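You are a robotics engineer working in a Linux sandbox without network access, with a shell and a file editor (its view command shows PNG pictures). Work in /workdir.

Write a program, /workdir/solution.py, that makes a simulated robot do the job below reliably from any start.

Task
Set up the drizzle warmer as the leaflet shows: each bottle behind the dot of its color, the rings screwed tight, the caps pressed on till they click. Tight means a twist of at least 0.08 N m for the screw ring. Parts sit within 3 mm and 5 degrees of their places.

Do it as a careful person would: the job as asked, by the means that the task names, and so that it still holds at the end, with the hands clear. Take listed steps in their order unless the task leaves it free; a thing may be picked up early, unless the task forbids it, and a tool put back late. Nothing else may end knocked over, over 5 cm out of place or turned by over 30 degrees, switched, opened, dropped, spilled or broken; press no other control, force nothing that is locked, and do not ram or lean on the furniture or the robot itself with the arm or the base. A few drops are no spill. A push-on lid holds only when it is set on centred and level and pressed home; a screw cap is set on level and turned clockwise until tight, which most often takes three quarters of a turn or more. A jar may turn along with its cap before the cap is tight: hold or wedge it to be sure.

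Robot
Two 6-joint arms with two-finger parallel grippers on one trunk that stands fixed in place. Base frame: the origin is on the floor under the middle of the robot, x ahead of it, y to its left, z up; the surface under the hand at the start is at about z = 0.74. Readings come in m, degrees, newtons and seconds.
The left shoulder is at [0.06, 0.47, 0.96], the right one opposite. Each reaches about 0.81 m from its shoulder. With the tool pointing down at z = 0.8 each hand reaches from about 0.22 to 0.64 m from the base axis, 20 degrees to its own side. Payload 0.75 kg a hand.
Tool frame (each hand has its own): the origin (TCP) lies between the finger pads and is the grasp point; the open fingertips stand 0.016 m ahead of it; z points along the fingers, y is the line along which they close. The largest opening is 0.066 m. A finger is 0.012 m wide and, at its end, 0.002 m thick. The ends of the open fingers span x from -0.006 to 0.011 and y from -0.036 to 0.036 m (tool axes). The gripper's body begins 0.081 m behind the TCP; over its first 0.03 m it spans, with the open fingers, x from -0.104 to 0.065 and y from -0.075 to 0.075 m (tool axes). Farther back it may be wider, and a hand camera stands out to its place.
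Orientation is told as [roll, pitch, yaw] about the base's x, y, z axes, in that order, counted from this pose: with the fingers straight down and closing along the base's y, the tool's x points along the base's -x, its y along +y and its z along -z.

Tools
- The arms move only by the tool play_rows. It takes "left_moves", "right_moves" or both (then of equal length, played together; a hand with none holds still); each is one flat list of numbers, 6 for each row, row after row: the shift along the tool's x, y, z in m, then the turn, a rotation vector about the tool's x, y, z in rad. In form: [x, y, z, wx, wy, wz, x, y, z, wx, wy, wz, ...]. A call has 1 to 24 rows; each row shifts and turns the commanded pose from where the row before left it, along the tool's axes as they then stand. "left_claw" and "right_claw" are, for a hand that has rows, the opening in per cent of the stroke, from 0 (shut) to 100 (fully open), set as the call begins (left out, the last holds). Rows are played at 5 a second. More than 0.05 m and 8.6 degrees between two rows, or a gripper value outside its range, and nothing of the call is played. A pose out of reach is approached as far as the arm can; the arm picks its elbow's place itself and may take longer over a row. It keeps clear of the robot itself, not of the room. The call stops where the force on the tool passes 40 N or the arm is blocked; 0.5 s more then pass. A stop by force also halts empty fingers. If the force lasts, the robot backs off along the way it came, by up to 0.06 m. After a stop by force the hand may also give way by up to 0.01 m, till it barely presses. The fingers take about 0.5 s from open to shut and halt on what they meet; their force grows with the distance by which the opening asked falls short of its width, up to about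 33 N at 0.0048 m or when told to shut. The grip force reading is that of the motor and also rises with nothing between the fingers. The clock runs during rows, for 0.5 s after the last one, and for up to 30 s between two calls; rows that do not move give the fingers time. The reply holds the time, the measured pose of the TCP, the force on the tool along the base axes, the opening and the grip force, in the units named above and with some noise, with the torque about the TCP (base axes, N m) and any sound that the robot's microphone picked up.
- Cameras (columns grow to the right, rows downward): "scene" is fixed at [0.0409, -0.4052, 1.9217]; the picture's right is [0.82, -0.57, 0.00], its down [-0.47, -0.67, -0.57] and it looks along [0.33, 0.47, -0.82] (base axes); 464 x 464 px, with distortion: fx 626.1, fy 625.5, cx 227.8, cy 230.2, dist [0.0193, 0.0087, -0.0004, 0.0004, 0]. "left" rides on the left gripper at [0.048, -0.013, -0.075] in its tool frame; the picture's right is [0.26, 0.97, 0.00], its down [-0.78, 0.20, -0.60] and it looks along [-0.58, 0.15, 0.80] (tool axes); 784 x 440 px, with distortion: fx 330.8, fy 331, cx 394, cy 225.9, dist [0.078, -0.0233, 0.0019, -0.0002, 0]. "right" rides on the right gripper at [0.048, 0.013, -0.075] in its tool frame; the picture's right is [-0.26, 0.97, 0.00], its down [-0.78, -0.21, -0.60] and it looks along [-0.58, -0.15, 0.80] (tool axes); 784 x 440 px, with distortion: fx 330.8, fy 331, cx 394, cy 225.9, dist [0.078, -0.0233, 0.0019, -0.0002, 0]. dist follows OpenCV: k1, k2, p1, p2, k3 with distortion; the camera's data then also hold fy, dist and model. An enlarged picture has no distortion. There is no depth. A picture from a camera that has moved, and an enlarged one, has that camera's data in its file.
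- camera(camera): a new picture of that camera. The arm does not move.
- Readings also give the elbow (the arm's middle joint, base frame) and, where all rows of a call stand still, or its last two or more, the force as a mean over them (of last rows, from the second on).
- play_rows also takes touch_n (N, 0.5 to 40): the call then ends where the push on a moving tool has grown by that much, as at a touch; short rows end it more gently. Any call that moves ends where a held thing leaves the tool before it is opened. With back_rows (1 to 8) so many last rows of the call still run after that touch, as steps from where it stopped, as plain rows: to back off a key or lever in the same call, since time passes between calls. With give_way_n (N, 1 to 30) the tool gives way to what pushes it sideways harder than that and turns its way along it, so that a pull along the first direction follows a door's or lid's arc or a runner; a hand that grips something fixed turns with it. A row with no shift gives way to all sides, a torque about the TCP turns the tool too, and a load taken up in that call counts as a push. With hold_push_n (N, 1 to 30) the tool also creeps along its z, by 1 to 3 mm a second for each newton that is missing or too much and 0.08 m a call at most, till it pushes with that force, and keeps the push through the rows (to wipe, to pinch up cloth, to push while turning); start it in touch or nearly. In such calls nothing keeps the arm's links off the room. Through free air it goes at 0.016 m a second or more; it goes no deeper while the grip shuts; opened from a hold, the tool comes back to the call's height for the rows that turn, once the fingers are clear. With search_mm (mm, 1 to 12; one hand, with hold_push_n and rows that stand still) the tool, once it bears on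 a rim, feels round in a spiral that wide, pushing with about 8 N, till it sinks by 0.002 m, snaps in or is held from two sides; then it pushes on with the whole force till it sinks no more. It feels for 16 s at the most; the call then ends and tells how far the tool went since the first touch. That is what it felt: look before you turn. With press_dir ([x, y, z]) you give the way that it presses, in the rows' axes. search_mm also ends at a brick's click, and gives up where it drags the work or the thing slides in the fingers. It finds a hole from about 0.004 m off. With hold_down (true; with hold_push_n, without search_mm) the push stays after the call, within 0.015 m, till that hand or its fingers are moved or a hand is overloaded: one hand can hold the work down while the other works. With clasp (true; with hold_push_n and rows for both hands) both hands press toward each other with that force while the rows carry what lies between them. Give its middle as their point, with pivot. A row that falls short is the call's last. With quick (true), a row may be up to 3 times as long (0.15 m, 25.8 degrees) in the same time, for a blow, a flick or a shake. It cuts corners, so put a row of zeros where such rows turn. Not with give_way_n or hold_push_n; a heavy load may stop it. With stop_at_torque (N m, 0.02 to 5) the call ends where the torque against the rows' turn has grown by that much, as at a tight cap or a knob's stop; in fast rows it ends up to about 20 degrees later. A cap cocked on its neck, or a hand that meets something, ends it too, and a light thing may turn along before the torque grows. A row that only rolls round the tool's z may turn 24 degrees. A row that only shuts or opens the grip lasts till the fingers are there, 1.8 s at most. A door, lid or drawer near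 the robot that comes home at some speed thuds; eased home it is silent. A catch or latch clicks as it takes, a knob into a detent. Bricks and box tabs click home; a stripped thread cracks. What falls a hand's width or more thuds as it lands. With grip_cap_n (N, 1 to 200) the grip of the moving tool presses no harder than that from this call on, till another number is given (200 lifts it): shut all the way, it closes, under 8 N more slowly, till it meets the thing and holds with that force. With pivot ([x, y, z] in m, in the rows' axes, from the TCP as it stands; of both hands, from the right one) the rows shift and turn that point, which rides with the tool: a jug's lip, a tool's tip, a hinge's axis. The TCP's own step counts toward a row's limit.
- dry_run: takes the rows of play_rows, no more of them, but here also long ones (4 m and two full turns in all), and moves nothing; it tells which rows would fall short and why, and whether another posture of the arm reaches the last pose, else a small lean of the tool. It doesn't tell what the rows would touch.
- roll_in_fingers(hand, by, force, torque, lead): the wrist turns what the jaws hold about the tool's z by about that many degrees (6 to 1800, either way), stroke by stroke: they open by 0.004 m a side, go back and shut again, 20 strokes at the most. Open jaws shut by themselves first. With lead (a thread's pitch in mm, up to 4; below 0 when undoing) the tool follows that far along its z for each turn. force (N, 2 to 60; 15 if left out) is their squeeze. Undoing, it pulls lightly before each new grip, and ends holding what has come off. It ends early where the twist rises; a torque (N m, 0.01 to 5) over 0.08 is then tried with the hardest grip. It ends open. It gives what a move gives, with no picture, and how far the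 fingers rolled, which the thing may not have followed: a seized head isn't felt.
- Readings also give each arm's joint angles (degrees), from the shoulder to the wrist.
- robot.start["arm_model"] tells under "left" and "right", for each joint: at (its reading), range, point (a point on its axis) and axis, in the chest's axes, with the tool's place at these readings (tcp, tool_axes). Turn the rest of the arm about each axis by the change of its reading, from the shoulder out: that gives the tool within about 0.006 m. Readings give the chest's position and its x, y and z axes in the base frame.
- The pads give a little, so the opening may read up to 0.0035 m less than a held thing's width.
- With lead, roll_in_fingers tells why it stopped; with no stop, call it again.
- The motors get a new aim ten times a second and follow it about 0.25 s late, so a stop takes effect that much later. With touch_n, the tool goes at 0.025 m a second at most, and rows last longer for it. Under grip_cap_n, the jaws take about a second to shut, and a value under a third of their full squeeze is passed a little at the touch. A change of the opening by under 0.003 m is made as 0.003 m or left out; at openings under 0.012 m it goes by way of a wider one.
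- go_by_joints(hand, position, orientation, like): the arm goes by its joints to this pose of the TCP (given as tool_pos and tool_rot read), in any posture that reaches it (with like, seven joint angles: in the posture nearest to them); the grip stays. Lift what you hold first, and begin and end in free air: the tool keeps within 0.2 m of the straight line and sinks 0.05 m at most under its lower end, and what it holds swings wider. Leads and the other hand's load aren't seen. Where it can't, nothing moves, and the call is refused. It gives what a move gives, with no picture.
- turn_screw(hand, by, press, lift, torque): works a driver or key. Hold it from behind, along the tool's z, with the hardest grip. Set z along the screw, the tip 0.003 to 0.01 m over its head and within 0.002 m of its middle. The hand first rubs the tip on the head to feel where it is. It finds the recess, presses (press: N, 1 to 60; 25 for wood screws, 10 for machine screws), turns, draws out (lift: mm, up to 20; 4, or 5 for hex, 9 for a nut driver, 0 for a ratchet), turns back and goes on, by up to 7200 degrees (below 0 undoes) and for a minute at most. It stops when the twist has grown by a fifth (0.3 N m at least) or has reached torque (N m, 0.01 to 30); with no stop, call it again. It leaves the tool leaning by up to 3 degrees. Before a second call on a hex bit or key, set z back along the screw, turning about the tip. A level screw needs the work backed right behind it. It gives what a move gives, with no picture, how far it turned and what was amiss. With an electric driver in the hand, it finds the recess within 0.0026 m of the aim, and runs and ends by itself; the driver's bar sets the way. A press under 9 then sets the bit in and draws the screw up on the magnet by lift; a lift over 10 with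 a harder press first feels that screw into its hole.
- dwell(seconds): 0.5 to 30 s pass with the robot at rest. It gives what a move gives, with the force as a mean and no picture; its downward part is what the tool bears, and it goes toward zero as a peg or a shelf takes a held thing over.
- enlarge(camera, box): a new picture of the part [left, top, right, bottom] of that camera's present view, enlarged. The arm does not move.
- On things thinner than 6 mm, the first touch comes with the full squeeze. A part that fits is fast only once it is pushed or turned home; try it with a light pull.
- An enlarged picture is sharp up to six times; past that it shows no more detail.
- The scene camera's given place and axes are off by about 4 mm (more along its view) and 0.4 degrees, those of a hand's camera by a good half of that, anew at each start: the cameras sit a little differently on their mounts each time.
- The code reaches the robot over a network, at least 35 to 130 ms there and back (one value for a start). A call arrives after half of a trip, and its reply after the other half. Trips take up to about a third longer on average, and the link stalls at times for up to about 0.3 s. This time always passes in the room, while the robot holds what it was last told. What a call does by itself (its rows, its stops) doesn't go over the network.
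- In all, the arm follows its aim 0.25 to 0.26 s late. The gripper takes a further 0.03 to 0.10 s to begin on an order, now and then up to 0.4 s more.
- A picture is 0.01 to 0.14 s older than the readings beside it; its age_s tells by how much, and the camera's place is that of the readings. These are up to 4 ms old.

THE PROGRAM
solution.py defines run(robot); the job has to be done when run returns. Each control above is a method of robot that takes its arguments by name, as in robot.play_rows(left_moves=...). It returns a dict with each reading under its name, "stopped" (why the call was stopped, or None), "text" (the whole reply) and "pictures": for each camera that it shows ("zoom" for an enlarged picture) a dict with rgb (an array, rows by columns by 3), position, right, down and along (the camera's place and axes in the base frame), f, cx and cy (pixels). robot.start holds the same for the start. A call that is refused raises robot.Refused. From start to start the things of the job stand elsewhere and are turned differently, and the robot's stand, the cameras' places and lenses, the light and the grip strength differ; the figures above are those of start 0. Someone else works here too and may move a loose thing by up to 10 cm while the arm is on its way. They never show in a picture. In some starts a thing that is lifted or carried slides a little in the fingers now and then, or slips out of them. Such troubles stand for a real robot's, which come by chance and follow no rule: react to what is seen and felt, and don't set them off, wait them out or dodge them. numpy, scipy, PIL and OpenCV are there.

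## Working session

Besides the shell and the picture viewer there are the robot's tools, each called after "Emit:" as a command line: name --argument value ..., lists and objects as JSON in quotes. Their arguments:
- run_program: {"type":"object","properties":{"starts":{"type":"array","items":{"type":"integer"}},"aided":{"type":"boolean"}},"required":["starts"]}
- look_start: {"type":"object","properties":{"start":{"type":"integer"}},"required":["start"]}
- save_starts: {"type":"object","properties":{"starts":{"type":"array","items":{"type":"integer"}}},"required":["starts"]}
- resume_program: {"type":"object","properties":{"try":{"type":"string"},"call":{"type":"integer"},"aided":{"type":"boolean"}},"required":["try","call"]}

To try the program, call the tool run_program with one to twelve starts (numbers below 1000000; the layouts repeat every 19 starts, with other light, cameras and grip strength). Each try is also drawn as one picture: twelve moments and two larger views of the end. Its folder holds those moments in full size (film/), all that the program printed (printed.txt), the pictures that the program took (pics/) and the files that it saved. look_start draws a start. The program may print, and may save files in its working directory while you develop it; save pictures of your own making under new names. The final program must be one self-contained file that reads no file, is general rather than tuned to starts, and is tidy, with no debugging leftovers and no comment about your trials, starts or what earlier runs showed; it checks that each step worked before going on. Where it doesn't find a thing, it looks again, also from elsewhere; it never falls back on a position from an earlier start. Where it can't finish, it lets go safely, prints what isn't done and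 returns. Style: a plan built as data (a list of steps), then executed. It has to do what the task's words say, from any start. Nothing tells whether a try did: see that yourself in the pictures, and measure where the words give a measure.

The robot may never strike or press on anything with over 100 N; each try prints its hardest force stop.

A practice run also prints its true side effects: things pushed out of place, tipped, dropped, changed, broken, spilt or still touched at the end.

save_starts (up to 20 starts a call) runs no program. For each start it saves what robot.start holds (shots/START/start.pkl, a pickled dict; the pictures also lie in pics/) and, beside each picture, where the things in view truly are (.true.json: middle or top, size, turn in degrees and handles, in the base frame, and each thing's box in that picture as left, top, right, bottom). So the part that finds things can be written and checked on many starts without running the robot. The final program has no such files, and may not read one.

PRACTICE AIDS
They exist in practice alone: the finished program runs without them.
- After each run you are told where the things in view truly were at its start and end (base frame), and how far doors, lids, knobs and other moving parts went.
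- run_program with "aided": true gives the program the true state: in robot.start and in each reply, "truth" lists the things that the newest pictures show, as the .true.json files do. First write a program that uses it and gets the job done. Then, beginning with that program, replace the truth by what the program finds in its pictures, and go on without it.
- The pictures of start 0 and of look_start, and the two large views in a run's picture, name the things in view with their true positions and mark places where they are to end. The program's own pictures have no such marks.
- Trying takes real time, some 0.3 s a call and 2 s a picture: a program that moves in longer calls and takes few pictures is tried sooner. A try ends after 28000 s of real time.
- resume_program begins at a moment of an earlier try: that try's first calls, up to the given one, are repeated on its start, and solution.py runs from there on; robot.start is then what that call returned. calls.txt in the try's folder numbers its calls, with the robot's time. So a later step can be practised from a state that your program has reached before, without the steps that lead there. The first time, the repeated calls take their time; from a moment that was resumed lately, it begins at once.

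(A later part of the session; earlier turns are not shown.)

```bash
cd /workdir && for d in runs/044_*; do echo "$d $(ls $d/pics | wc -l) $(ls -l --time-style=full-iso $d/pics | sort -k7 | tail -1 | awk '{print $7}') : $(head -c 300 $d/printed.txt | tr '\n' '|')"; done; cat exp/calall.py; cat src/40_calib.py
```

```text
runs/044_start1 50 00:00:00.000000000 : == 0 look over the table call 0 t 0|
runs/044_start11 50 00:00:00.000000000 : == 0 look over the table call 0 t 0|
runs/044_start13 50 00:00:00.000000000 : == 0 look over the table call 0 t 0|
runs/044_start14 50 00:00:00.000000000 : == 0 look over the table call 0 t 0|
runs/044_start15 50 00:00:00.000000000 : == 0 look over the table call 0 t 0|
runs/044_start2 110 00:00:00.000000000 : == 0 look over the table call 0 t 0|  stock war85 cov77 lin53 sta93 bot70 bot62 bot61 bot60 rin83 rin82 rin76 rin75 cap80 cap78 cap75 cap66 the79 noz82 noz78 noz77 noz75 wall 0.654|    find cap [(0.59, 90)]|  inspect cap [509.4 -88.3 747.0] True [512.0 -91.1 747.0] lean 90|== 1 liner into the well c
runs/044_start3 50 00:00:00.000000000 : == 0 look over the table call 0 t 0|
runs/044_start4 50 00:00:00.000000000 : == 0 look over the table call 0 t 0|
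runs/044_start5 50 00:00:00.000000000 : == 0 look over the table call 0 t 0|
runs/044_start6 50 00:00:00.000000000 : == 0 look over the table call 0 t 0|
runs/044_start8 50 00:00:00.000000000 : == 0 look over the table call 0 t 0|
runs/044_start9 50 00:00:00.000000000 : == 0 look over the table call 0 t 0|
exec(open('/workdir/exp/dev.py').read())
import time
class Rb: pass
def raw(n):
    return pickle.load(open(glob.glob(f'/workdir/runs/0[23][089]_start{n}/log.pkl')[-1] if n>1 else f'/workdir/runs/028_start{n}/log.pkl','rb'))
def truths(D):
    T={}
    for l in D['log']:
        for t in l['r2']['truth']: T[t['name'],tuple(t['centre'])]=t
    return list(T.values())
def views(D,errs=None):
    r=Rb();r.start=D['start'];A={h:Arm(r,h) for h in('left','right')};V=[]
    if errs:
        for h in A: A[h].errors=errs[h]
    for l in D['log']:
        a=A[l['h']];a.read(l['r']);V.append(View(l['pic'],a))
    return A,V[:7]+V[8:]
if __name__=='__main__':
  for n in map(int,sys.argv[1:]):
    D=raw(n);A,V=views(D);t=time.time()
    for h,a in A.items(): a.sight_fingers([v for v in V if v.arm is a][:8])
    for gate,slack in((8*DEG,20),(.5*DEG,2)):
        t0=time.time();P,S=feature_tracks(V,gate);t1=time.time();m=adjust_bundle(list(A.values()),V,P,S,slack=slack)
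        cnt=np.bincount(S[m<1,0].astype(int),minlength=len(V))
        print(n,len(P),len(S),'med %.2f in %.2f t %.1f %.1f'%(np.median(m),(m<1).mean(),t1-t0,time.time()-t1),*cnt)
    for h,a in A.items(): print('   ',h,a.errors[:6]/DEG,a.errors[10:13]/MM,len(a.finger_sights),'%.2f'%np.std(a.fingertip_misses(a.errors)))
    good=np.bincount(S[:,1].astype(int),m>1.5)==0
    pickle.dump(dict(errs={h:a.errors for h,a in A.items()},poses=[v.pose for v in V],points=P[good],P=P,S=S),open(f'tmp/cal_{n}.pkl','wb'))
# ---------------------------------------------------------------------------------------------
# Self-calibration: joint offsets, sag and camera mounts from features seen in many views
# ---------------------------------------------------------------------------------------------

VIEW_SCATTER = np.array([0.25 * MM] * 3 + [0.07 * DEG] * 3)
HEIGHT_SCATTER = 0.25 * MM


def features(view):
    """Places (normalised), descriptors and weights of the view's SIFT features."""
    if "features" not in view.cache:
        grey = cv2.cvtColor(view.rgb, cv2.COLOR_RGB2GRAY)
        finder = cv2.SIFT_create(nfeatures=900, contrastThreshold=0.015, enable_precise_upscale=True)
        points, looks = finder.detectAndCompute(grey, (~view.fingers).astype(np.uint8))
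        if len(points) < 2:
            return np.zeros((0, 2)), np.zeros((0, 128)), np.zeros(0)
        view.cache["features"] = (view.normalised([p.pt for p in points]),
                                  np.sqrt(looks / looks.sum(1, keepdims=True)),
                                  view.focal[0] / np.maximum(1, np.array([p.size for p in points]) / 4))
    return view.cache["features"]


def matches(first, second, gate):
    """Index pairs of features that look alike and whose rays meet within the angle `gate`."""
    (spots, looks, _), (other_spots, other_looks, _) = features(first), features(second)
    if not len(spots) or not len(other_spots):
        return []
    base = unit(second.eye - first.eye)
    rays, other_rays = (unit(np.c_[s, np.ones(len(s))] @ v.pose[:3, :3].T).astype(np.float32)
                        for s, v in ((spots, first), (other_spots, second)))
    meeting = abs(unit(np.cross(base, rays)).astype(np.float32) @ other_rays.T) < gate
    meeting &= (rays @ base + gate)[:, None] > other_rays @ base
    gaps = np.sqrt(np.maximum(2 - 2 * (looks @ other_looks.T) * meeting, 0))
    best, two = gaps.argmin(1), np.partition(gaps, 1, axis=1)
    a = np.nonzero((two[:, 0] < np.minimum(0.8 * two[:, 1], 0.5)) & (gaps.argmin(0)[best] == np.arange(len(best))))[0]
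    if gate > DEG and len(a) >= 10:
        _, kept = cv2.findEssentialMat(spots[a], other_spots[best[a]], np.eye(3), cv2.RANSAC, 0.99, 0.003, 200)
        a = a[kept[:, 0] > 0] if kept is not None else []
    return [(i, best[i]) for i in a] if len(a) >= (10 if gate > DEG else 4) else []


def triangulate(origins, directions):
    """The point nearest to several rays, and how firmly they fix it."""
    across = np.eye(3) - directions[:, :, None] * directions[:, None, :]
    total = across.sum(0)
    point = np.linalg.solve(total + 1e-9 * np.eye(3), np.einsum("nij,nj->i", across, origins))
    return point, np.linalg.eigvalsh(total)[0]


def feature_tracks(views, gate):
    """Scene points, and their sightings as rows (view, point, x, y, weight)."""
    found = [features(view) for view in views]
    starts = np.cumsum([0] + [len(f[0]) for f in found])
    links = np.array([(starts[i] + a, starts[j] + b)
                      for i, j in itertools.combinations(range(len(views)), 2)
                      for a, b in matches(views[i], views[j], gate)], int).reshape(-1, 2)
    graph = sparse.coo_matrix((np.ones(len(links)), links.T), shape=(starts[-1],) * 2)
    labels = sparse.csgraph.connected_components(graph, directed=False)[1]
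    owner = np.repeat(np.arange(len(views)), np.diff(starts))
    spots, weights = np.vstack([f[0] for f in found]), np.concatenate([f[2] for f in found])
    poses = np.array([view.pose for view in views])
    points, sightings = [], []
    for label in np.nonzero(np.bincount(labels) >= 3)[0]:
        members = np.nonzero(labels == label)[0]
        seen = poses[owner[members]]
        rays = unit(np.einsum("nij,nj->ni", seen[:, :3, :3], np.c_[spots[members], np.ones(len(members))]))
        point, firmness = triangulate(seen[:, :3, 3], rays)
        ahead = ((point - seen[:, :3, 3]) * rays).sum(1).min()
        if len(set(owner[members])) == len(members) and firmness > 0.02 and ahead > 0.08:
            sightings += [(owner[m], len(points), *spots[m], weights[m]) for m in members]
            points.append(point)
    return np.array(points).reshape(-1, 3), np.array(sightings).reshape(-1, 5)


def numeric_jacobian(function, values, step=1e-6):
    here = function(values)
    return np.array([(function(values + step * e) - here) / step for e in np.eye(len(values))]).T


def adjust_bundle(arms, views, points, sightings, heights=(), slack=1.0):
    """Fits the arms' errors and the scene points together; returns each sighting's miss in pixels.

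    The last points have known `heights`; `slack` is how many pixels off the sightings may be at first.
    """
    size, count = len(ERROR_SPREAD), len(views)
    first_view = size * len(arms)
    which, point = sightings[:, 0].astype(int), sightings[:, 1].astype(int)
    rows = np.arange(2 * len(which)).reshape(-1, 2, 1)
    scatter, known = np.zeros((count, 6)), slice(len(points) - len(heights), None)
    stiffness = np.r_[np.tile(ERROR_SPREAD, len(arms)), np.tile(VIEW_SCATTER, count)] ** -2.0

    def block(values, index, width):
        columns = index[:, None, None] * values.shape[2] + np.arange(values.shape[2])
        r, c = np.broadcast_arrays(rows, columns)
        return sparse.csr_matrix((values.ravel(), (r.ravel(), c.ravel())), shape=(rows.size, width))

    for scale in np.geomspace(slack, 0.4, int(4 * np.log(slack / 0.4))).tolist() + [0.4] * 5:
        spread = np.zeros((6 * count, first_view + 6 * count))
        spread[:, first_view:] = np.eye(6 * count)
        for i, view in enumerate(views):
            arm, at = view.arm, size * arms.index(view.arm)
            model = arm.camera_pose(view.joints, arm.errors)
            view.pose, view.tool = nudged(model, scatter[i]), arm.tool_pose(view.joints, arm.errors)
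            spread[6 * i:6 * i + 6, at:at + size] = numeric_jacobian(
                lambda errors: difference(arm.camera_pose(view.joints, errors), model), arm.errors)
        poses = np.array([view.pose for view in views])[which]
        offset = points[point] - poses[:, :3, 3]
        local = np.einsum("nij,ni->nj", poses[:, :3, :3], offset)
        depth = np.maximum(local[:, 2:], 0.03)
        miss = (local[:, :2] / depth - sightings[:, 2:4]) * sightings[:, 4:]
        weight = 1 / np.sqrt(1 + (miss ** 2).sum(1) / scale ** 2) / scale
        slope = np.concatenate([np.eye(2) / depth[:, None], (-local[:, :2] / depth ** 2)[..., None]], 2)
        slope = slope @ poses[:, :3, :3].transpose(0, 2, 1) * (sightings[:, 4] * weight)[:, None, None]
        by_view = block(np.concatenate([-slope, np.cross(slope, offset[:, None])], 2), which, 6 * count)
        by_point = block(slope, point, 3 * len(points))
        residual = (miss * weight[:, None]).ravel()
        normal = np.tile(100 * np.eye(3), (len(points), 1, 1))
        np.add.at(normal, point, slope.transpose(0, 2, 1) @ slope)
        pull = (by_point.T @ residual).reshape(-1, 3)
        normal[known, 2, 2] += HEIGHT_SCATTER ** -2
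        pull[known, 2] += (points[known, 2] - heights) * HEIGHT_SCATTER ** -2
        solve_points = sparse.block_diag(list(np.linalg.inv(normal)), format="csr")
        coupling = by_view.T @ by_point
        reduced = (by_view.T @ by_view - coupling @ solve_points @ coupling.T).toarray()
        gradient = by_view.T @ residual - coupling @ (solve_points @ pull.ravel())
        state = np.r_[np.concatenate([arm.errors for arm in arms]), scatter.ravel()]
        matrix = spread.T @ reduced @ spread + np.diag(stiffness)
        vector = spread.T @ gradient + stiffness * state
        for i, arm in enumerate(arms):
            own = slice(size * i, size * (i + 1))
            tip_slope = numeric_jacobian(arm.fingertip_misses, arm.errors)
            matrix[own, own] += tip_slope.T @ tip_slope
            vector[own] += tip_slope.T @ arm.fingertip_misses(arm.errors)
        change = -np.linalg.solve(matrix, vector)
        points -= (solve_points @ (pull.ravel() + coupling.T @ (spread @ change))).reshape(-1, 3)
        scatter += change[first_view:].reshape(-1, 6)
        for i, arm in enumerate(arms):
            arm.errors = arm.errors + change[size * i:size * (i + 1)]
    return np.linalg.norm(miss, axis=1)


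def landmark_tracks(things, views):
    """Like feature_tracks, for marks on things whose shape is known."""
    points, sightings = [], []
    for thing in things:
        shape, marks = thing.kind.shape, apply(thing.pose, thing.kind.marks)
        lean = 0.3 * (shape.radius > 0.1)
        freedom = freedoms((2, 2, 8 * lean), (lean, lean, 1 if thing.kind.period else 0))
        rows = []
        for view in best_views(views, thing.middle, 12, steep=0.6):
            fit = Fit(shape, thing.pose, [view], freedom, [t.solid for t in things if t is not thing and
                                                           t.covers(thing.middle, 0.1)], coarse=False)
            if fit.support > 0.5 and fit.share > 0.5:
                places = apply(fit.pose, thing.kind.marks)
                local = apply(inverse(view.pose), places)
                rows += [(views.index(view), len(points) + k, *(local[k, :2] / local[k, 2]), 1.5 * view.focal[0])
                         for k in np.nonzero(view.shows(places) & ~view.behind_fingers(places))[0]]
        points += list(marks)
        sightings += rows
    return np.array(points).reshape(-1, 3), np.array(sightings).reshape(-1, 5)
```

Emit:
run_program --starts '[1,2,3,4,5,6,8,9,14,16,17,19]' --aided true

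```text
start 1: the program ran to its end; ended at 2166 s after 1780 calls; force stops 0; side effects: none; picture: runs/045_start1/film.png
truly, at the start (base frame, m): drizzle warmer middle [0.51, 0.149, 0.765], turned -88.0 degrees; warmer liner middle [0.372, 0.159, 0.763], turned -96.0 degrees; warmer cover middle [0.271, 0.209, 0.746], turned -96.0 degrees; pink candy bottle middle [0.472, 0.351, 0.795], turned -108.0 degrees; piping nozzle middle [0.468, -0.203, 0.756], turned 176.0 degrees; white candy bottle middle [0.34, 0.375, 0.795], turned -75.0 degrees; piping nozzle middle [0.383, -0.192, 0.756], turned 160.0 degrees; chocolate bottle middle [0.422, 0.469, 0.795], turned -71.0 degrees; piping nozzle middle [0.231, -0.075, 0.756], turned -128.0 degrees; blue candy bottle middle [0.246, 0.475, 0.795], turned -81.0 degrees; piping nozzle middle [0.392, -0.02, 0.756], turned -103.0 degrees; candy thermometer middle [0.396, 0.54, 0.749], turned -129.0 degrees; screw ring middle [0.3, -0.038, 0.747], turned -67.0 degrees; tip cap middle [0.35, -0.051, 0.749], turned -113.0 degrees; screw ring middle [0.272, 0.026, 0.747], turned 178.0 degrees; tip cap middle [0.382, -0.086, 0.749], turned -82.0 degrees
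truly, at the end (base frame, m): drizzle warmer middle [0.509, 0.149, 0.765], turned -88.0 degrees; warmer liner middle [0.523, 0.149, 0.779], turned -88.0 degrees; warmer cover middle [0.523, 0.148, 0.8], turned -89.0 degrees; pink candy bottle middle [0.521, 0.233, 0.815], turned -88.0 degrees; piping nozzle middle [0.524, 0.12, 0.878], turned -119.0 degrees; white candy bottle middle [0.522, 0.177, 0.815], turned -88.0 degrees; piping nozzle middle [0.524, 0.064, 0.878], turned -178.0 degrees; chocolate bottle middle [0.524, 0.12, 0.815], turned -88.0 degrees; piping nozzle middle [0.523, 0.177, 0.878], turned 30.0 degrees; blue candy bottle middle [0.525, 0.064, 0.815], turned -177.0 degrees; piping nozzle middle [0.521, 0.233, 0.878], turned -70.0 degrees; candy thermometer middle [0.343, -0.018, 0.749], turned 27.0 degrees; screw ring middle [0.522, 0.177, 0.86], turned -62.0 degrees; tip cap middle [0.521, 0.233, 0.896], turned -82.0 degrees; screw ring middle [0.521, 0.233, 0.86], turned 165.0 degrees; tip cap middle [0.523, 0.177, 0.896], turned -51.0 degrees
nts it found no way there; nothing moved
    f165 check_hold probe sup 0.71 sh 0.85 d [ 1.1 -0.6  1.7] [ 0.7  0.3 -0.4]
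== 20 thermometer into its hole call 1574 t 1934 cpu 114 mem 236
  take thermometer right [340.0 -21.2 748.9] lean 79 pitch 38  cost 7.2 -> seat call 1574
    f166 take probe sup 0.87 sh 1.00 d [-0.8  2.3  0.0] [-0.0  0.0 -0.0]
    took 27.0 off [ 0.9  0.0  0.1]
    REFUSED go_by_joints it found no way there; nothing moved
thermometer into its hole: the left arm finds no free way
    f167 check_hold probe sup 0.89 sh 0.80 d [-0.5  0.4 -0.7] [-0.1 -0.0  0.1]
== 20 thermometer into its hole call 1614 t 1981 cpu 115 mem 236
  take thermometer right [340.0 -21.2 748.9] lean 79 pitch 38  cost 7.2 -> seat call 1614
    f168 take probe sup 0.69 sh 1.00 d [-0.3  0.2 -0.1] [-0.0 -0.0  0.7]
    took 27.0 off [-0.4  0.0  0.0]
    REFUSED go_by_joints it found no way there; nothing moved
thermometer into its hole: the left arm finds no free way
    f169 check_hold probe sup 0.89 sh 0.79 d [-0.2  0.8 -0.9] [-0.1 -0.1 -0.2]
== 20 thermometer into its hole call 1655 t 2026 cpu 116 mem 239
  take thermometer right [340.0 -21.2 748.9] lean 79 pitch 38  cost 7.2 -> seat call 1655
    f170 take probe sup 0.70 sh 1.00 d [-0.7 -0.5 -0.1] [-0.0  0.0  0.4]
    took 27.0 off [-0.3  0.0 -0.4]
    REFUSED go_by_joints it found no way there; nothing moved
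thermometer into its hole: the left arm finds no free way
    f171 check_hold probe sup 0.86 sh 0.80 d [ 0.2  0.9 -0.5] [-0.1 -0.2 -0.5]
== 20 thermometer into its hole call 1699 t 2074 cpu 118 mem 233
  take thermometer right [340.0 -21.2 748.9] lean 79 pitch 38  cost 7.2 -> seat call 1699
    f172 take probe sup 0.87 sh 1.00 d [ 0.9  0.5  0.0] [-0.0 -0.0 -0.5]
    took 27.0 off [-0.4  0.0 -0.9]
    REFUSED go_by_joints it found no way there; nothing moved
thermometer into its hole: the left arm finds no free way
    f173 check_hold probe sup 0.90 sh 0.80 d [-0.5  0.3 -0.8] [-0.2 -0.1  0.2]
== 20 thermometer into its hole call 1740 t 2119 cpu 119 mem 240
  take thermometer right [340.0 -21.2 748.9] lean 79 pitch 38  cost 7.2 -> seat call 1740
    f174 take probe sup 0.86 sh 1.00 d [ 1.3  0.8  0.0] [-0.0  0.0 -0.4]
    took 27.0 off [ 0.5  0.0 -0.1]
    REFUSED go_by_joints it found no way there; nothing moved
thermometer into its hole: the left arm finds no free way
    f175 check_hold probe sup 0.91 sh 0.80 d [ 0.1  0.1 -1.0] [-0.2 -0.1 -0.2]
Not done: thermometer into its hole
calls 1780 clock 2165.7 real 2661

start 2: the program ran to its end; ended at 322 s after 234 calls; force stops 0; side effects: none; picture: runs/045_start2/film.png
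truly, at the start (base frame, m): drizzle warmer middle [0.611, 0.173, 0.765], turned -103.0 degrees; warmer liner middle [0.474, 0.207, 0.763], turned -93.0 degrees; warmer cover middle [0.361, 0.216, 0.746], turned -84.0 degrees; pink candy bottle middle [0.512, 0.404, 0.795], turned -82.0 degrees; piping nozzle middle [0.544, -0.175, 0.756], turned 97.0 degrees; white candy bottle middle [0.416, 0.409, 0.795], turned -77.0 degrees; piping nozzle middle [0.329, -0.038, 0.756], turned 142.0 degrees; chocolate bottle middle [0.457, 0.471, 0.795], turned -85.0 degrees; piping nozzle middle [0.443, 0.052, 0.756], turned -176.0 degrees; blue candy bottle middle [0.338, 0.392, 0.795], turned -88.0 degrees; piping nozzle middle [0.652, -0.077, 0.756], turned -81.0 degrees; candy thermometer middle [0.43, 0.535, 0.749], turned -72.0 degrees; screw ring middle [0.357, 0.022, 0.747], turned -79.0 degrees; tip cap middle [0.486, -0.209, 0.749], turned -74.0 degrees; screw ring middle [0.414, -0.035, 0.747], turned -79.0 degrees; tip cap middle [0.448, -0.17, 0.749], turned -90.0 degrees
truly, at the end (base frame, m): drizzle warmer middle [0.611, 0.173, 0.765], turned -103.0 degrees; warmer liner middle [0.474, 0.207, 0.763], turned -93.0 degrees; warmer cover middle [0.361, 0.216, 0.746], turned -84.0 degrees; pink candy bottle middle [0.512, 0.404, 0.795], turned -82.0 degrees; piping nozzle middle [0.544, -0.175, 0.756], turned 97.0 degrees; white candy bottle middle [0.416, 0.409, 0.795], turned -77.0 degrees; piping nozzle middle [0.329, -0.038, 0.756], turned 142.0 degrees; chocolate bottle middle [0.457, 0.471, 0.795], turned -85.0 degrees; piping nozzle middle [0.443, 0.052, 0.756], turned -176.0 degrees; blue candy bottle middle [0.338, 0.392, 0.795], turned -88.0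 degrees; piping nozzle middle [0.652, -0.077, 0.756], turned -81.0 degrees; candy thermometer middle [0.43, 0.535, 0.749], turned -72.0 degrees; screw ring middle [0.357, 0.022, 0.747], turned -79.0 degrees; screw ring middle [0.414, -0.035, 0.747], turned -79.0 degrees; tip cap middle [0.448, -0.17, 0.749], turned -90.0 degrees; screw ring middle [0.47, -0.028, 0.747], turned -113.0 degrees
== 0 look over the table call 0 t 0 cpu 1 mem 109
  stock war89 cov78 lin48 sta90 bot69 bot67 bot62 bot56 rin87 rin85 rin80 rin79 cap83 cap80 cap79 cap78 the72 noz83 noz77 noz77 noz69 wall 0.654
    find cap [(0.45, 0)]
  inspect cap [512.0 -91.7 746.9] False [512.0 -91.7 746.9] lean 90
    find cap [(0.73, 90), (0.43, 0), (0.34, 0)]
    find cap [(0.43, 0)]
  inspect cap [512.9 -91.5 746.9] False [512.0 -91.7 746.9] lean 90
    find cap [(0.43, 0)]
  inspect cap [513.9 -90.3 747.0] False [512.0 -91.7 746.9] lean 90
look over the table: a cap is nowhere to be seen
== 0 look over the table call 151 t 200 cpu 56 mem 517
  stock war63 cov65 lin34 sta79 bot63 bot63 bot62 bot56 rin71 rin71 rin69 rin67 cap77 cap77 cap74 cap57 the78 noz81 noz77 noz77 noz71 wall 0.654
    find cap [(0.53, 90)]
  inspect cap [514.2 -91.9 747.0] True [512.1 -91.5 747.0] lean 90
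== 1 liner into the well call 215 t 296 cpu 97 mem 270
liner into the well: no way is open to bring a liner to its place
== 1 liner into the well call 218 t 302 cpu 97 mem 185
liner into the well: no way is open to bring a liner to its place
== 1 liner into the well call 221 t 305 cpu 97 mem 185
liner into the well: no way is open to bring a liner to its place
== 1 liner into the well call 224 t 309 cpu 97 mem 185
liner into the well: no way is open to bring a liner to its place
== 1 liner into the well call 227 t 312 cpu 97 mem 185
liner into the well: no way is open to bring a liner to its place
== 1 liner into the well call 230 t 316 cpu 98 mem 185
liner into the well: no way is open to bring a liner to its place
Not done: liner into the well; cover onto the liner; hemmed-in parts to the front; bottle behind dot 1; bottle behind dot 2; bottle behind dot 3; bottle behind dot 4; nozzle onto bottle 1; nozzle onto bottle 2; nozzle onto bottle 3; nozzle onto bottle 4; ring screwed tight on bottle 1; ring screwed tight on bottle 2; ring screwed tight on bottle 3; ring screwed tight on bottle 4; cap pressed onto bottle 1; cap pressed onto bottle 2; cap pressed onto bottle 3; cap pressed onto bottle 4; thermometer into its hole
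calls 234 clock 321.8 real 624

start 3: the program ran to its end; ended at 2122 s after 1658 calls; force stops 0; side effects: none; picture: runs/045_start3/film.png
truly, at the start (base frame, m): drizzle warmer middle [0.504, 0.161, 0.765], turned -87.0 degrees; warmer liner middle [0.34, 0.18, 0.763], turned -90.0 degrees; warmer cover middle [0.258, 0.206, 0.746], turned -89.0 degrees; pink candy bottle middle [0.363, 0.337, 0.795], turned -97.0 degrees; piping nozzle middle [0.623, -0.107, 0.756], turned -135.0 degrees; white candy bottle middle [0.369, 0.402, 0.795], turned -102.0 degrees; piping nozzle middle [0.556, -0.161, 0.756], turned 92.0 degrees; chocolate bottle middle [0.265, 0.396, 0.795], turned -123.0 degrees; piping nozzle middle [0.264, -0.194, 0.756], turned 126.0 degrees; blue candy bottle middle [0.288, 0.514, 0.795], turned -74.0 degrees; piping nozzle middle [0.308, 0.019, 0.756], turned -26.0 degrees; candy thermometer middle [0.498, 0.51, 0.749], turned 143.0 degrees; screw ring middle [0.266, -0.106, 0.747], turned -88.0 degrees; tip cap middle [0.36, -0.108, 0.749], turned -81.0 degrees; screw ring middle [0.315, -0.045, 0.747], turned -79.0 degrees; tip cap middle [0.461, -0.049, 0.749], turned -82.0 degrees
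truly, at the end (base frame, m): drizzle warmer middle [0.504, 0.161, 0.765], turned -87.0 degrees; warmer cover middle [0.518, 0.161, 0.8], turned 92.0 degrees; pink candy bottle middle [0.514, 0.245, 0.815], turned -87.0 degrees; piping nozzle middle [0.52, 0.077, 0.878], turned -54.0 degrees; white candy bottle middle [0.517, 0.189, 0.815], turned -85.0 degrees; piping nozzle middle [0.518, 0.133, 0.878], turned 157.0 degrees; chocolate bottle middle [0.519, 0.133, 0.815], turned -178.0 degrees; piping nozzle middle [0.516, 0.189, 0.878], turned 137.0 degrees; blue candy bottle middle [0.521, 0.077, 0.815], turned -85.0 degrees; piping nozzle middle [0.513, 0.245, 0.878], turned 0.0 degrees; candy thermometer middle [0.34, -0.022, 0.749], turned 28.0 degrees; screw ring middle [0.519, 0.133, 0.86], turned -35.0 degrees; tip cap middle [0.513, 0.245, 0.896], turned -48.0 degrees; screw ring middle [0.514, 0.245, 0.86], turned -71.0 degrees; tip cap middle [0.516, 0.189, 0.896], turned -79.0 degrees; screw ring middle [0.517, 0.189, 0.86], turned -70.0 degrees
o its hole: the left arm finds no free way
    f159 check_hold probe sup 0.89 sh 0.76 d [-0.4  0.1 -0.7] [ 0.0  0.0  0.1]
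== 20 thermometer into its hole call 1466 t 1889 cpu 98 mem 251
  take thermometer right [340.0 -18.7 748.9] lean 79 pitch 38  cost 7.2 -> seat call 1466
    f160 take probe sup 0.86 sh 1.00 d [-0.6  0.1 -0.1] [ 0.0 -0.0 -0.1]
    took 26.8 off [ 0.0  0.0 -0.8]
    REFUSED go_by_joints it found no way there; nothing moved
thermometer into its hole: the left arm finds no free way
    f161 check_hold probe sup 0.88 sh 0.76 d [-0.1  0.6 -0.5] [ 0.1  0.0 -0.3]
== 20 thermometer into its hole call 1504 t 1935 cpu 99 mem 237
  take thermometer right [340.0 -18.7 748.9] lean 79 pitch 38  cost 7.2 -> seat call 1504
    f162 take probe sup 0.87 sh 1.00 d [-0.4 -0.0 -0.0] [ 0.0 -0.0 -0.1]
    took 26.8 off [ 0.3  0.0  0.1]
    REFUSED go_by_joints it found no way there; nothing moved
thermometer into its hole: the left arm finds no free way
    f163 check_hold probe sup 0.91 sh 0.75 d [-0.0  0.7  0.3] [ 0.4  0.2 -0.5]
== 20 thermometer into its hole call 1542 t 1980 cpu 100 mem 240
  take thermometer right [340.0 -18.7 748.9] lean 79 pitch 38  cost 7.2 -> seat call 1542
    f164 take probe sup 0.83 sh 1.00 d [-0.2  0.2 -0.1] [-0.0  0.0  0.5]
    took 26.8 off [-0.2  0.0 -0.4]
    REFUSED go_by_joints it found no way there; nothing moved
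thermometer into its hole: the left arm finds no free way
    f165 check_hold probe sup 0.90 sh 0.76 d [-0.2  0.2 -0.6] [ 0.1  0.1 -0.1]
== 20 thermometer into its hole call 1580 t 2026 cpu 101 mem 236
  take thermometer right [340.0 -18.7 748.9] lean 79 pitch 38  cost 7.2 -> seat call 1580
    f166 take probe sup 0.86 sh 1.00 d [-0.2  0.0 -0.1] [ 0.0 -0.0  0.4]
    took 26.8 off [-0.2  0.0 -0.5]
    REFUSED go_by_joints it found no way there; nothing moved
thermometer into its hole: the left arm finds no free way
    f167 check_hold probe sup 0.91 sh 0.76 d [-0.3  0.1 -0.4] [ 0.1  0.1 -0.0]
== 20 thermometer into its hole call 1618 t 2072 cpu 102 mem 238
  take thermometer right [340.0 -18.7 748.9] lean 79 pitch 38  cost 7.2 -> seat call 1618
    f168 take probe sup 0.86 sh 1.00 d [ 0.5  0.4 -0.1] [-0.0 -0.0 -0.1]
    took 26.8 off [ 0.3  0.0 -0.6]
    REFUSED go_by_joints it found no way there; nothing moved
thermometer into its hole: the left arm finds no free way
    f169 check_hold probe sup 0.89 sh 0.76 d [-0.2  0.1 -0.5] [ 0.1  0.1 -0.0]
Not done: thermometer into its hole
calls 1658 clock 2122.4 real 2518

start 4: the program ran to its end; ended at 1751 s after 1443 calls; force stops 0; side effects: none; picture: runs/045_start4/film.png
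truly, at the start (base frame, m): drizzle warmer middle [0.513, 0.25, 0.765], turned -78.0 degrees; warmer liner middle [0.362, 0.186, 0.763], turned 96.0 degrees; warmer cover middle [0.279, 0.254, 0.746], turned -89.0 degrees; pink candy bottle middle [0.384, 0.441, 0.795], turned -68.0 degrees; piping nozzle middle [0.494, 0.019, 0.756], turned 176.0 degrees; white candy bottle middle [0.32, 0.439, 0.795], turned -69.0 degrees; piping nozzle middle [0.588, -0.019, 0.756], turned 173.0 degrees; chocolate bottle middle [0.46, 0.575, 0.795], turned -88.0 degrees; piping nozzle middle [0.316, 0.037, 0.756], turned -47.0 degrees; blue candy bottle middle [0.407, 0.516, 0.795], turned -87.0 degrees; piping nozzle middle [0.238, 0.038, 0.756], turned 89.0 degrees; candy thermometer middle [0.53, 0.552, 0.749], turned 168.0 degrees; screw ring middle [0.258, -0.054, 0.747], turned -83.0 degrees; tip cap middle [0.297, -0.115, 0.749], turned -54.0 degrees; screw ring middle [0.338, -0.047, 0.747], turned 27.0 degrees; tip cap middle [0.366, 0.038, 0.747], turned 119.0 degrees
truly, at the end (base frame, m): drizzle warmer middle [0.513, 0.25, 0.765], turned -78.0 degrees; warmer liner middle [0.527, 0.252, 0.779], turned 102.0 degrees; warmer cover middle [0.527, 0.252, 0.8], turned -79.0 degrees; pink candy bottle middle [0.511, 0.334, 0.815], turned -78.0 degrees; piping nozzle middle [0.532, 0.225, 0.878], turned -154.0 degrees; white candy bottle middle [0.521, 0.28, 0.815], turned -78.0 degrees; piping nozzle middle [0.543, 0.17, 0.878], turned 171.0 degrees; chocolate bottle middle [0.532, 0.225, 0.815], turned -168.0 degrees; piping nozzle middle [0.511, 0.335, 0.878], turned 0.0 degrees; blue candy bottle middle [0.543, 0.17, 0.815], turned -168.0 degrees; piping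 nozzle middle [0.522, 0.28, 0.878], turned -114.0 degrees; candy thermometer middle [0.287, -0.048, 0.749], turned 147.0 degrees; screw ring middle [0.521, 0.28, 0.86], turned 39.0 degrees; tip cap middle [0.522, 0.28, 0.896], turned -12.0 degrees; screw ring middle [0.511, 0.334, 0.86], turned 42.0 degrees; tip cap middle [0.543, 0.17, 0.896], turned -152.0 degrees
probe sup 0.85 sh 0.83 d [-0.1 -0.3  0.0] [-0.2  0.1 -0.1]
  take thermometer left [ 286.2   16.3  748.9] lean 79 pitch -30  cost 8.8 -> seat call 1238
    f148 take probe sup 0.81 sh 0.69 d [-0.7  0.9 -0.4] [-0.0 -0.0  3.6]
    took 26.8 off [ 0.1  0.0 -0.6]
thermometer into its hole: no camera can be brought near enough
    f149 check_hold probe sup 0.83 sh 0.86 d [-0.5 -0.6 -1.8] [ 0.6 -0.3 -0.2]
== 20 thermometer into its hole call 1276 t 1569 cpu 97 mem 217
  take thermometer left [287.5 -48.7 748.9] lean 79 pitch -30  cost 8.7 -> seat call 1276
    f150 take probe sup 0.72 sh 0.73 d [ 1.1  0.4 -0.4] [ 0.0  0.0  0.3]
    took 26.8 off [-0.0  0.0 -0.7]
thermometer into its hole: no camera can be brought near enough
    f151 check_hold probe sup 0.68 sh 0.86 d [-0.2 -0.6  0.2] [-0.4  0.2 -0.1]
== 20 thermometer into its hole call 1309 t 1604 cpu 98 mem 214
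  take thermometer left [287.5 -48.7 748.9] lean 79 pitch -30  cost 8.7 -> seat call 1309
    f152 take probe sup 0.74 sh 0.71 d [-0.2 -1.3 -0.4] [ 0.0 -0.0  0.1]
    took 26.8 off [ 0.4  0.0 -0.5]
thermometer into its hole: no camera can be brought near enough
    f153 check_hold probe sup 0.65 sh 0.84 d [-0.1 -0.5  0.3] [-0.3  0.1 -0.1]
== 20 thermometer into its hole call 1342 t 1640 cpu 99 mem 216
  take thermometer left [287.5 -48.7 748.9] lean 79 pitch -30  cost 8.7 -> seat call 1342
    f154 take probe sup 0.71 sh 0.74 d [-1.2  0.4 -0.5] [ 0.0  0.0 -0.7]
    took 26.8 off [-0.5  0.0 -0.0]
thermometer into its hole: no camera can be brought near enough
    f155 check_hold probe sup 0.69 sh 0.87 d [ 0.3 -0.2  0.5] [-0.4  0.2  0.1]
== 20 thermometer into its hole call 1375 t 1675 cpu 100 mem 216
  take thermometer left [287.5 -48.7 748.9] lean 79 pitch -30  cost 8.7 -> seat call 1375
    f156 take probe sup 0.69 sh 0.72 d [ 0.3  0.6 -0.4] [-0.0 -0.0  0.3]
    took 26.8 off [ 0.3  0.0 -0.1]
thermometer into its hole: no camera can be brought near enough
    f157 check_hold probe sup 0.67 sh 0.86 d [-0.0 -0.6  0.1] [-0.1  0.0  0.0]
== 20 thermometer into its hole call 1408 t 1711 cpu 101 mem 215
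  take thermometer left [287.5 -48.7 748.9] lean 79 pitch -30  cost 8.7 -> seat call 1408
    f158 take probe sup 0.74 sh 0.75 d [-1.4  0.0 -0.5] [ 0.0  0.0 -0.2]
    took 26.8 off [-0.7  0.0  0.7]
thermometer into its hole: no camera can be brought near enough
    f159 check_hold probe sup 0.68 sh 0.85 d [ 0.6  0.1  0.6] [-0.5  0.2  0.1]
Not done: thermometer into its hole
calls 1443 clock 1750.8 real 2314

start 5: the program ran to its end; ended at 284 s after 251 calls; force stops 0; side effects: none; picture: runs/045_start5/film.png
truly, at the start (base frame, m): drizzle warmer middle [0.487, 0.26, 0.765], turned -92.0 degrees; warmer liner middle [0.367, 0.147, 0.763], turned -95.0 degrees; warmer cover middle [0.266, 0.261, 0.746], turned 82.0 degrees; pink candy bottle middle [0.378, 0.404, 0.795], turned -94.0 degrees; piping nozzle middle [0.239, -0.107, 0.756], turned 166.0 degrees; white candy bottle middle [0.28, 0.46, 0.795], turned -88.0 degrees; piping nozzle middle [0.291, 0.018, 0.756], turned 103.0 degrees; chocolate bottle middle [0.432, 0.557, 0.795], turned 120.0 degrees; piping nozzle middle [0.522, 0.054, 0.756], turned -11.0 degrees; blue candy bottle middle [0.407, 0.469, 0.795], turned -74.0 degrees; piping nozzle middle [0.383, -0.148, 0.756], turned -151.0 degrees; candy thermometer middle [0.275, 0.6, 0.749], turned 44.0 degrees; screw ring middle [0.259, 0.078, 0.747], turned -65.0 degrees; tip cap middle [0.243, -0.066, 0.749], turned -86.0 degrees; screw ring middle [0.3, -0.047, 0.747], turned -62.0 degrees; tip cap middle [0.437, -0.167, 0.749], turned -112.0 degrees
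truly, at the end (base frame, m): drizzle warmer middle [0.483, 0.262, 0.765], turned -93.0 degrees; warmer liner middle [0.514, 0.044, 0.763], turned 0.0 degrees; warmer cover middle [0.266, 0.261, 0.746], turned 82.0 degrees; pink candy bottle middle [0.378, 0.404, 0.795], turned -94.0 degrees; piping nozzle middle [0.239, -0.107, 0.756], turned 166.0 degrees; white candy bottle middle [0.28, 0.46, 0.795], turned -88.0 degrees; piping nozzle middle [0.291, 0.018, 0.756], turned 103.0 degrees; chocolate bottle middle [0.432, 0.557, 0.795], turned 120.0 degrees; piping nozzle middle [0.54, 0.098, 0.756], turned -31.0 degrees; blue candy bottle middle [0.407, 0.469, 0.795], turned -74.0 degrees; piping nozzle middle [0.383, -0.148, 0.756], turned -151.0 degrees; candy thermometer middle [0.275, 0.6, 0.749], turned 44.0 degrees; screw ring middle [0.259, 0.078, 0.747], turned -65.0 degrees; tip cap middle [0.243, -0.066, 0.749], turned -86.0 degrees; screw ring middle [0.3, -0.047, 0.747], turned -62.0 degrees; tip cap middle [0.437, -0.167, 0.749], turned -112.0 degrees
.0 -0.1  0.2] [-0.2  0.0 -0.0]
    f18 check_hold liner sup 0.35 sh 0.67 d [  0.1   0.3 -11.9] [ 0.5 -0.0  0.2]
    f19 sight_warmer warmer sup 0.86 sh 0.28 d [-1.0  0.9 -0.1] [ 0.0  0.0  0.0]
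    tip_in [ -1.3   0.9 -11.4] [-0.1 -0.0 -0.2] F [-10.5   3.5   2.2]
    lower miss [-0.7 -1.0 -0.4] F [-27.7  13.8  18.5]
    f20 check_hold liner sup 0.08 sh 0.67 d [ 0.0  0.2 -0.2] [ 0.2 -0.0 -0.0]
    f21 check_hold liner sup 0.22 sh 0.70 d [ 0.2 -0.1 11.2] [-0.2 -0.0 -0.0]
liner into the well: the liner does not go into the well
    f22 check_hold liner sup 0.02 sh 0.70 d [ 0.0 -0.0  0.0] [ 0.0 -0.0  0.0]
    f23 check_hold liner sup 0.39 sh 0.67 d [ -1.8  -0.2 -12.4] [-0.0 -0.2  0.1]
    REFUSED go_by_joints it found no way there; nothing moved
    drop miss [ 156.8 -167.2  -20.2]
    REFUSED go_by_joints it found no way there; nothing moved
    REFUSED go_by_joints it found no way there; nothing moved
    drop miss [ 159.3 -164.3  -11.3]
    REFUSED go_by_joints it found no way there; nothing moved
    REFUSED go_by_joints it found no way there; nothing moved
    drop miss [ 171.6 -176.6   25.1]
    REFUSED go_by_joints it found no way there; nothing moved
    drop miss [ 171.4 -191.2   25.8]
    settle left [ 171.4 -191.2   25.8]
    REFUSED go_by_joints it found no way there; nothing moved
    drop miss [ 170.5 -190.3   21.5]
== 1 liner into the well call 235 t 265 cpu 52 mem 280
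liner into the well: no way is open to bring a liner to its place
== 1 liner into the well call 238 t 268 cpu 52 mem 237
liner into the well: no way is open to bring a liner to its place
== 1 liner into the well call 241 t 272 cpu 53 mem 237
liner into the well: no way is open to bring a liner to its place
== 1 liner into the well call 244 t 275 cpu 53 mem 237
liner into the well: no way is open to bring a liner to its place
== 1 liner into the well call 247 t 278 cpu 53 mem 237
liner into the well: no way is open to bring a liner to its place
Not done: liner into the well; cover onto the liner; hemmed-in parts to the front; bottle behind dot 1; bottle behind dot 2; bottle behind dot 3; bottle behind dot 4; nozzle onto bottle 1; nozzle onto bottle 2; nozzle onto bottle 3; nozzle onto bottle 4; ring screwed tight on bottle 1; ring screwed tight on bottle 2; ring screwed tight on bottle 3; ring screwed tight on bottle 4; cap pressed onto bottle 1; cap pressed onto bottle 2; cap pressed onto bottle 3; cap pressed onto bottle 4; thermometer into its hole
calls 251 clock 284.2 real 605

start 6: the program ran to its end; ended at 1872 s after 1545 calls; force stops 0; side effects: none; picture: runs/045_start6/film.png
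truly, at the start (base frame, m): drizzle warmer middle [0.521, 0.226, 0.765], turned -93.0 degrees; warmer liner middle [0.415, 0.23, 0.763], turned -90.0 degrees; warmer cover middle [0.319, 0.217, 0.746], turned -92.0 degrees; pink candy bottle middle [0.337, 0.404, 0.795], turned -102.0 degrees; piping nozzle middle [0.449, 0.026, 0.756], turned 151.0 degrees; white candy bottle middle [0.336, 0.462, 0.795], turned 14.0 degrees; piping nozzle middle [0.461, -0.154, 0.756], turned 93.0 degrees; chocolate bottle middle [0.428, 0.475, 0.795], turned -98.0 degrees; piping nozzle middle [0.364, -0.151, 0.756], turned -75.0 degrees; blue candy bottle middle [0.397, 0.595, 0.795], turned -112.0 degrees; piping nozzle middle [0.637, 0.192, 0.756], turned -171.0 degrees; candy thermometer middle [0.555, 0.583, 0.749], turned 98.0 degrees; screw ring middle [0.326, 0.053, 0.747], turned -78.0 degrees; tip cap middle [0.354, -0.081, 0.749], turned -89.0 degrees; screw ring middle [0.388, 0.042, 0.747], turned -95.0 degrees; tip cap middle [0.38, -0.041, 0.749], turned -93.0 degrees
truly, at the end (base frame, m): drizzle warmer middle [0.521, 0.226, 0.765], turned -93.0 degrees; warmer liner middle [0.534, 0.225, 0.779], turned -93.0 degrees; warmer cover middle [0.534, 0.225, 0.8], turned -93.0 degrees; pink candy bottle middle [0.539, 0.308, 0.815], turned -93.0 degrees; piping nozzle middle [0.536, 0.252, 0.878], turned -177.0 degrees; white candy bottle middle [0.536, 0.252, 0.815], turned -3.0 degrees; piping nozzle middle [0.53, 0.141, 0.878], turned 95.0 degrees; chocolate bottle middle [0.533, 0.196, 0.815], turned -92.0 degrees; piping nozzle middle [0.533, 0.197, 0.878], turned -48.0 degrees; blue candy bottle middle [0.53, 0.141, 0.815], turned 177.0 degrees; piping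 nozzle middle [0.538, 0.308, 0.878], turned -1.0 degrees; candy thermometer middle [0.401, 0.141, 0.749], turned -63.0 degrees; screw ring middle [0.539, 0.308, 0.86], turned -61.0 degrees; tip cap middle [0.536, 0.252, 0.896], turned -53.0 degrees; screw ring middle [0.536, 0.252, 0.86], turned -97.0 degrees; tip cap middle [0.538, 0.308, 0.896], turned -47.0 degrees
    took 26.7 off [-0.3  0.0 -0.0]
    REFUSED go_by_joints it found no way there; nothing moved
thermometer into its hole: no camera can be brought near enough
    REFUSED go_by_joints it found no way there; nothing moved
    f159 check_hold probe sup 0.92 sh 0.83 d [ 0.2 -0.3 -1.0] [-0.2  0.1 -0.3]
== 20 thermometer into its hole call 1401 t 1673 cpu 94 mem 248
  take thermometer left [ 396.2  138.8  748.9] lean 79 pitch -30  cost 7.9 -> seat call 1401
    f160 take probe sup 0.86 sh 0.71 d [-0.9  0.2 -0.3] [ 0.0 -0.0  0.6]
    took 26.7 off [-1.4  0.0 -0.3]
    REFUSED go_by_joints it found no way there; nothing moved
thermometer into its hole: no camera can be brought near enough
    REFUSED go_by_joints it found no way there; nothing moved
    f161 check_hold probe sup 0.93 sh 0.81 d [ 0.9  0.0  0.4] [ 0.3 -0.6 -0.4]
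== 20 thermometer into its hole call 1432 t 1718 cpu 95 mem 247
  take thermometer left [ 396.2  138.8  748.9] lean 79 pitch -30  cost 7.9 -> seat call 1432
    f162 take probe sup 0.85 sh 0.70 d [-0.6  0.2 -0.3] [ 0.0  0.0  0.4]
    took 26.7 off [-0.1  0.0 -0.8]
    REFUSED go_by_joints it found no way there; nothing moved
thermometer into its hole: no camera can be brought near enough
    REFUSED go_by_joints it found no way there; nothing moved
    f163 check_hold probe sup 0.89 sh 0.82 d [ 0.3  0.5 -2.1] [-0.5  0.9  0.1]
== 20 thermometer into its hole call 1469 t 1768 cpu 96 mem 233
  take thermometer left [ 396.2  138.8  748.9] lean 79 pitch -30  cost 7.9 -> seat call 1469
    f164 take probe sup 0.82 sh 0.67 d [-0.1 -1.6 -0.3] [ 0.0  0.0 -0.5]
    took 26.7 off [-1.2  0.0 -0.7]
    REFUSED go_by_joints it found no way there; nothing moved
thermometer into its hole: no camera can be brought near enough
    REFUSED go_by_joints it found no way there; nothing moved
    f165 check_hold probe sup 0.81 sh 0.84 d [-0.4  0.4 -3.1] [-1.0  1.8  0.4]
== 20 thermometer into its hole call 1503 t 1815 cpu 97 mem 233
  take thermometer left [ 396.2  138.8  748.9] lean 79 pitch -30  cost 7.9 -> seat call 1503
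    f166 take probe sup 0.85 sh 0.69 d [ 1.0 -1.0 -0.2] [-0.0 -0.0 -0.5]
    took 26.7 off [-0.9  0.0 -0.8]
    REFUSED go_by_joints it found no way there; nothing moved
thermometer into its hole: no camera can be brought near enough
    REFUSED go_by_joints it found no way there; nothing moved
    f167 check_hold probe sup 0.93 sh 0.82 d [ 0.2  0.5 -1.3] [-0.3  0.4  0.1]
Not done: thermometer into its hole
calls 1545 clock 1871.8 real 2480

start 8: the program ran to its end; ended at 158 s after 120 calls; force stops 0; side effects: none; picture: runs/045_start8/film.png
truly, at the start (base frame, m): drizzle warmer middle [0.508, 0.318, 0.765], turned -95.0 degrees; warmer liner middle [0.375, 0.33, 0.763], turned -85.0 degrees; warmer cover middle [0.264, 0.279, 0.746], turned -89.0 degrees; pink candy bottle middle [0.377, 0.487, 0.795], turned -80.0 degrees; piping nozzle middle [0.557, -0.104, 0.756], turned 69.0 degrees; white candy bottle middle [0.266, 0.456, 0.795], turned -109.0 degrees; piping nozzle middle [0.224, -0.003, 0.756], turned 29.0 degrees; chocolate bottle middle [0.487, 0.594, 0.795], turned -85.0 degrees; piping nozzle middle [0.479, 0.099, 0.756], turned -25.0 degrees; blue candy bottle middle [0.383, 0.63, 0.795], turned -111.0 degrees; piping nozzle middle [0.291, -0.1, 0.756], turned 84.0 degrees; candy thermometer middle [0.276, 0.62, 0.749], turned 122.0 degrees; screw ring middle [0.387, 0.075, 0.747], turned -87.0 degrees; tip cap middle [0.312, -0.032, 0.749], turned -53.0 degrees; screw ring middle [0.29, 0.028, 0.747], turned -95.0 degrees; tip cap middle [0.247, 0.065, 0.749], turned -120.0 degrees
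truly, at the end (base frame, m): drizzle warmer middle [0.508, 0.319, 0.765], turned -95.0 degrees; warmer liner middle [0.551, 0.124, 0.763], turned 0.0 degrees; warmer cover middle [0.264, 0.279, 0.746], turned -89.0 degrees; pink candy bottle middle [0.377, 0.487, 0.795], turned -80.0 degrees; piping nozzle middle [0.557, -0.104, 0.756], turned 69.0 degrees; white candy bottle middle [0.266, 0.456, 0.795], turned -109.0 degrees; piping nozzle middle [0.224, -0.003, 0.756], turned 29.0 degrees; chocolate bottle middle [0.487, 0.594, 0.795], turned -85.0 degrees; piping nozzle middle [0.425, 0.106, 0.756], turned -15.0 degrees; blue candy bottle middle [0.383, 0.63, 0.795], turned -111.0 degrees; piping nozzle middle [0.291, -0.1, 0.756], turned 84.0 degrees; candy thermometer middle [0.276, 0.62, 0.749], turned 122.0 degrees; screw ring middle [0.387, 0.075, 0.747], turned -87.0 degrees; tip cap middle [0.312, -0.032, 0.749], turned -53.0 degrees; screw ring middle [0.29, 0.028, 0.747], turned -95.0 degrees; tip cap middle [0.247, 0.065, 0.749], turned -120.0 degrees
== 0 look over the table call 0 t 0 cpu 1 mem 109
  stock war87 cov84 lin56 sta91 bot75 bot74 bot66 bot64 rin80 rin79 rin77 rin77 cap79 cap79 cap79 cap76 the61 noz83 noz80 noz79 noz74 wall 0.754
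    find cap [(0.74, 90)]
  inspect cap [512.1 -86.4 747.0] True [512.2 -85.2 747.1] lean 90
== 1 liner into the well call 61 t 89 cpu 48 mem 269
  take liner left [ 372.8  328.7  762.7] lean 0 pitch 0  cost 1.7 -> seat call 61
    f1 take liner sup 0.51 sh 0.65 d [-8.3 -1.8  0.4] [ 0.0  0.0 -0.2]
    took 49.6 off [ 0.6  0.0 -0.4]
    f2 check_hold liner sup 0.14 sh 0.67 d [-0.2  0.6 -0.4] [ 1.0 -0.1 -0.2]
    f3 check_hold liner sup 0.13 sh 0.67 d [-0.2 -0.2 -0.0] [ 1.6 -0.2 -0.1]
liner into the well: the liner cannot be made out between the fingers
    f4 check_hold liner sup 0.03 sh 0.66 d [ 0.1 -0.0  0.1] [ 0.0 -0.1 -0.0]
    f5 check_hold liner sup 0.47 sh 0.47 d [ 9.3  0.1  1.5] [  0.1 -14.5  -0.3]
    REFUSED go_by_joints it found no way there; nothing moved
    drop miss [ 202.3 -147.5    3.0]
    REFUSED go_by_joints it found no way there; nothing moved
    drop miss [ 200.1 -146.3    4.7]
    drop miss [ 201.8 -148.7    4.8]
    drop miss [ 211.6 -157.2    3.8]
    settle left [ 211.6 -157.2    3.8]
    drop miss [ 211.1 -157.1    0.7]
== 1 liner into the well call 104 t 138 cpu 49 mem 234
liner into the well: no way is open to bring a liner to its place
== 1 liner into the well call 107 t 142 cpu 49 mem 221
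liner into the well: no way is open to bring a liner to its place
== 1 liner into the well call 110 t 145 cpu 49 mem 221
liner into the well: no way is open to bring a liner to its place
== 1 liner into the well call 113 t 148 cpu 49 mem 221
liner into the well: no way is open to bring a liner to its place
== 1 liner into the well call 116 t 152 cpu 50 mem 221
liner into the well: no way is open to bring a liner to its place
Not done: liner into the well; cover onto the liner; hemmed-in parts to the front; bottle behind dot 1; bottle behind dot 2; bottle behind dot 3; bottle behind dot 4; nozzle onto bottle 1; nozzle onto bottle 2; nozzle onto bottle 3; nozzle onto bottle 4; ring screwed tight on bottle 1; ring screwed tight on bottle 2; ring screwed tight on bottle 3; ring screwed tight on bottle 4; cap pressed onto bottle 1; cap pressed onto bottle 2; cap pressed onto bottle 3; cap pressed onto bottle 4; thermometer into its hole
calls 120 clock 157.6 real 306

start 9: the program ran to its end; ended at 1879 s after 1551 calls; force stops 0; side effects: none; picture: runs/045_start9/film.png
truly, at the start (base frame, m): drizzle warmer middle [0.484, 0.18, 0.765], turned -90.0 degrees; warmer liner middle [0.367, 0.212, 0.763], turned -86.0 degrees; warmer cover middle [0.268, 0.123, 0.746], turned -82.0 degrees; pink candy bottle middle [0.377, 0.392, 0.795], turned -57.0 degrees; piping nozzle middle [0.41, -0.013, 0.756], turned -67.0 degrees; white candy bottle middle [0.272, 0.381, 0.795], turned -73.0 degrees; piping nozzle middle [0.563, -0.152, 0.756], turned -102.0 degrees; chocolate bottle middle [0.464, 0.508, 0.795], turned -90.0 degrees; piping nozzle middle [0.235, -0.112, 0.756], turned -177.0 degrees; blue candy bottle middle [0.334, 0.499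, 0.795], turned -56.0 degrees; piping nozzle middle [0.234, -0.186, 0.756], turned 100.0 degrees; candy thermometer middle [0.579, 0.326, 0.749], turned 132.0 degrees; screw ring middle [0.287, -0.039, 0.747], turned -18.0 degrees; tip cap middle [0.334, -0.034, 0.749], turned -117.0 degrees; screw ring middle [0.346, -0.083, 0.747], turned -95.0 degrees; tip cap middle [0.378, -0.206, 0.749], turned -86.0 degrees
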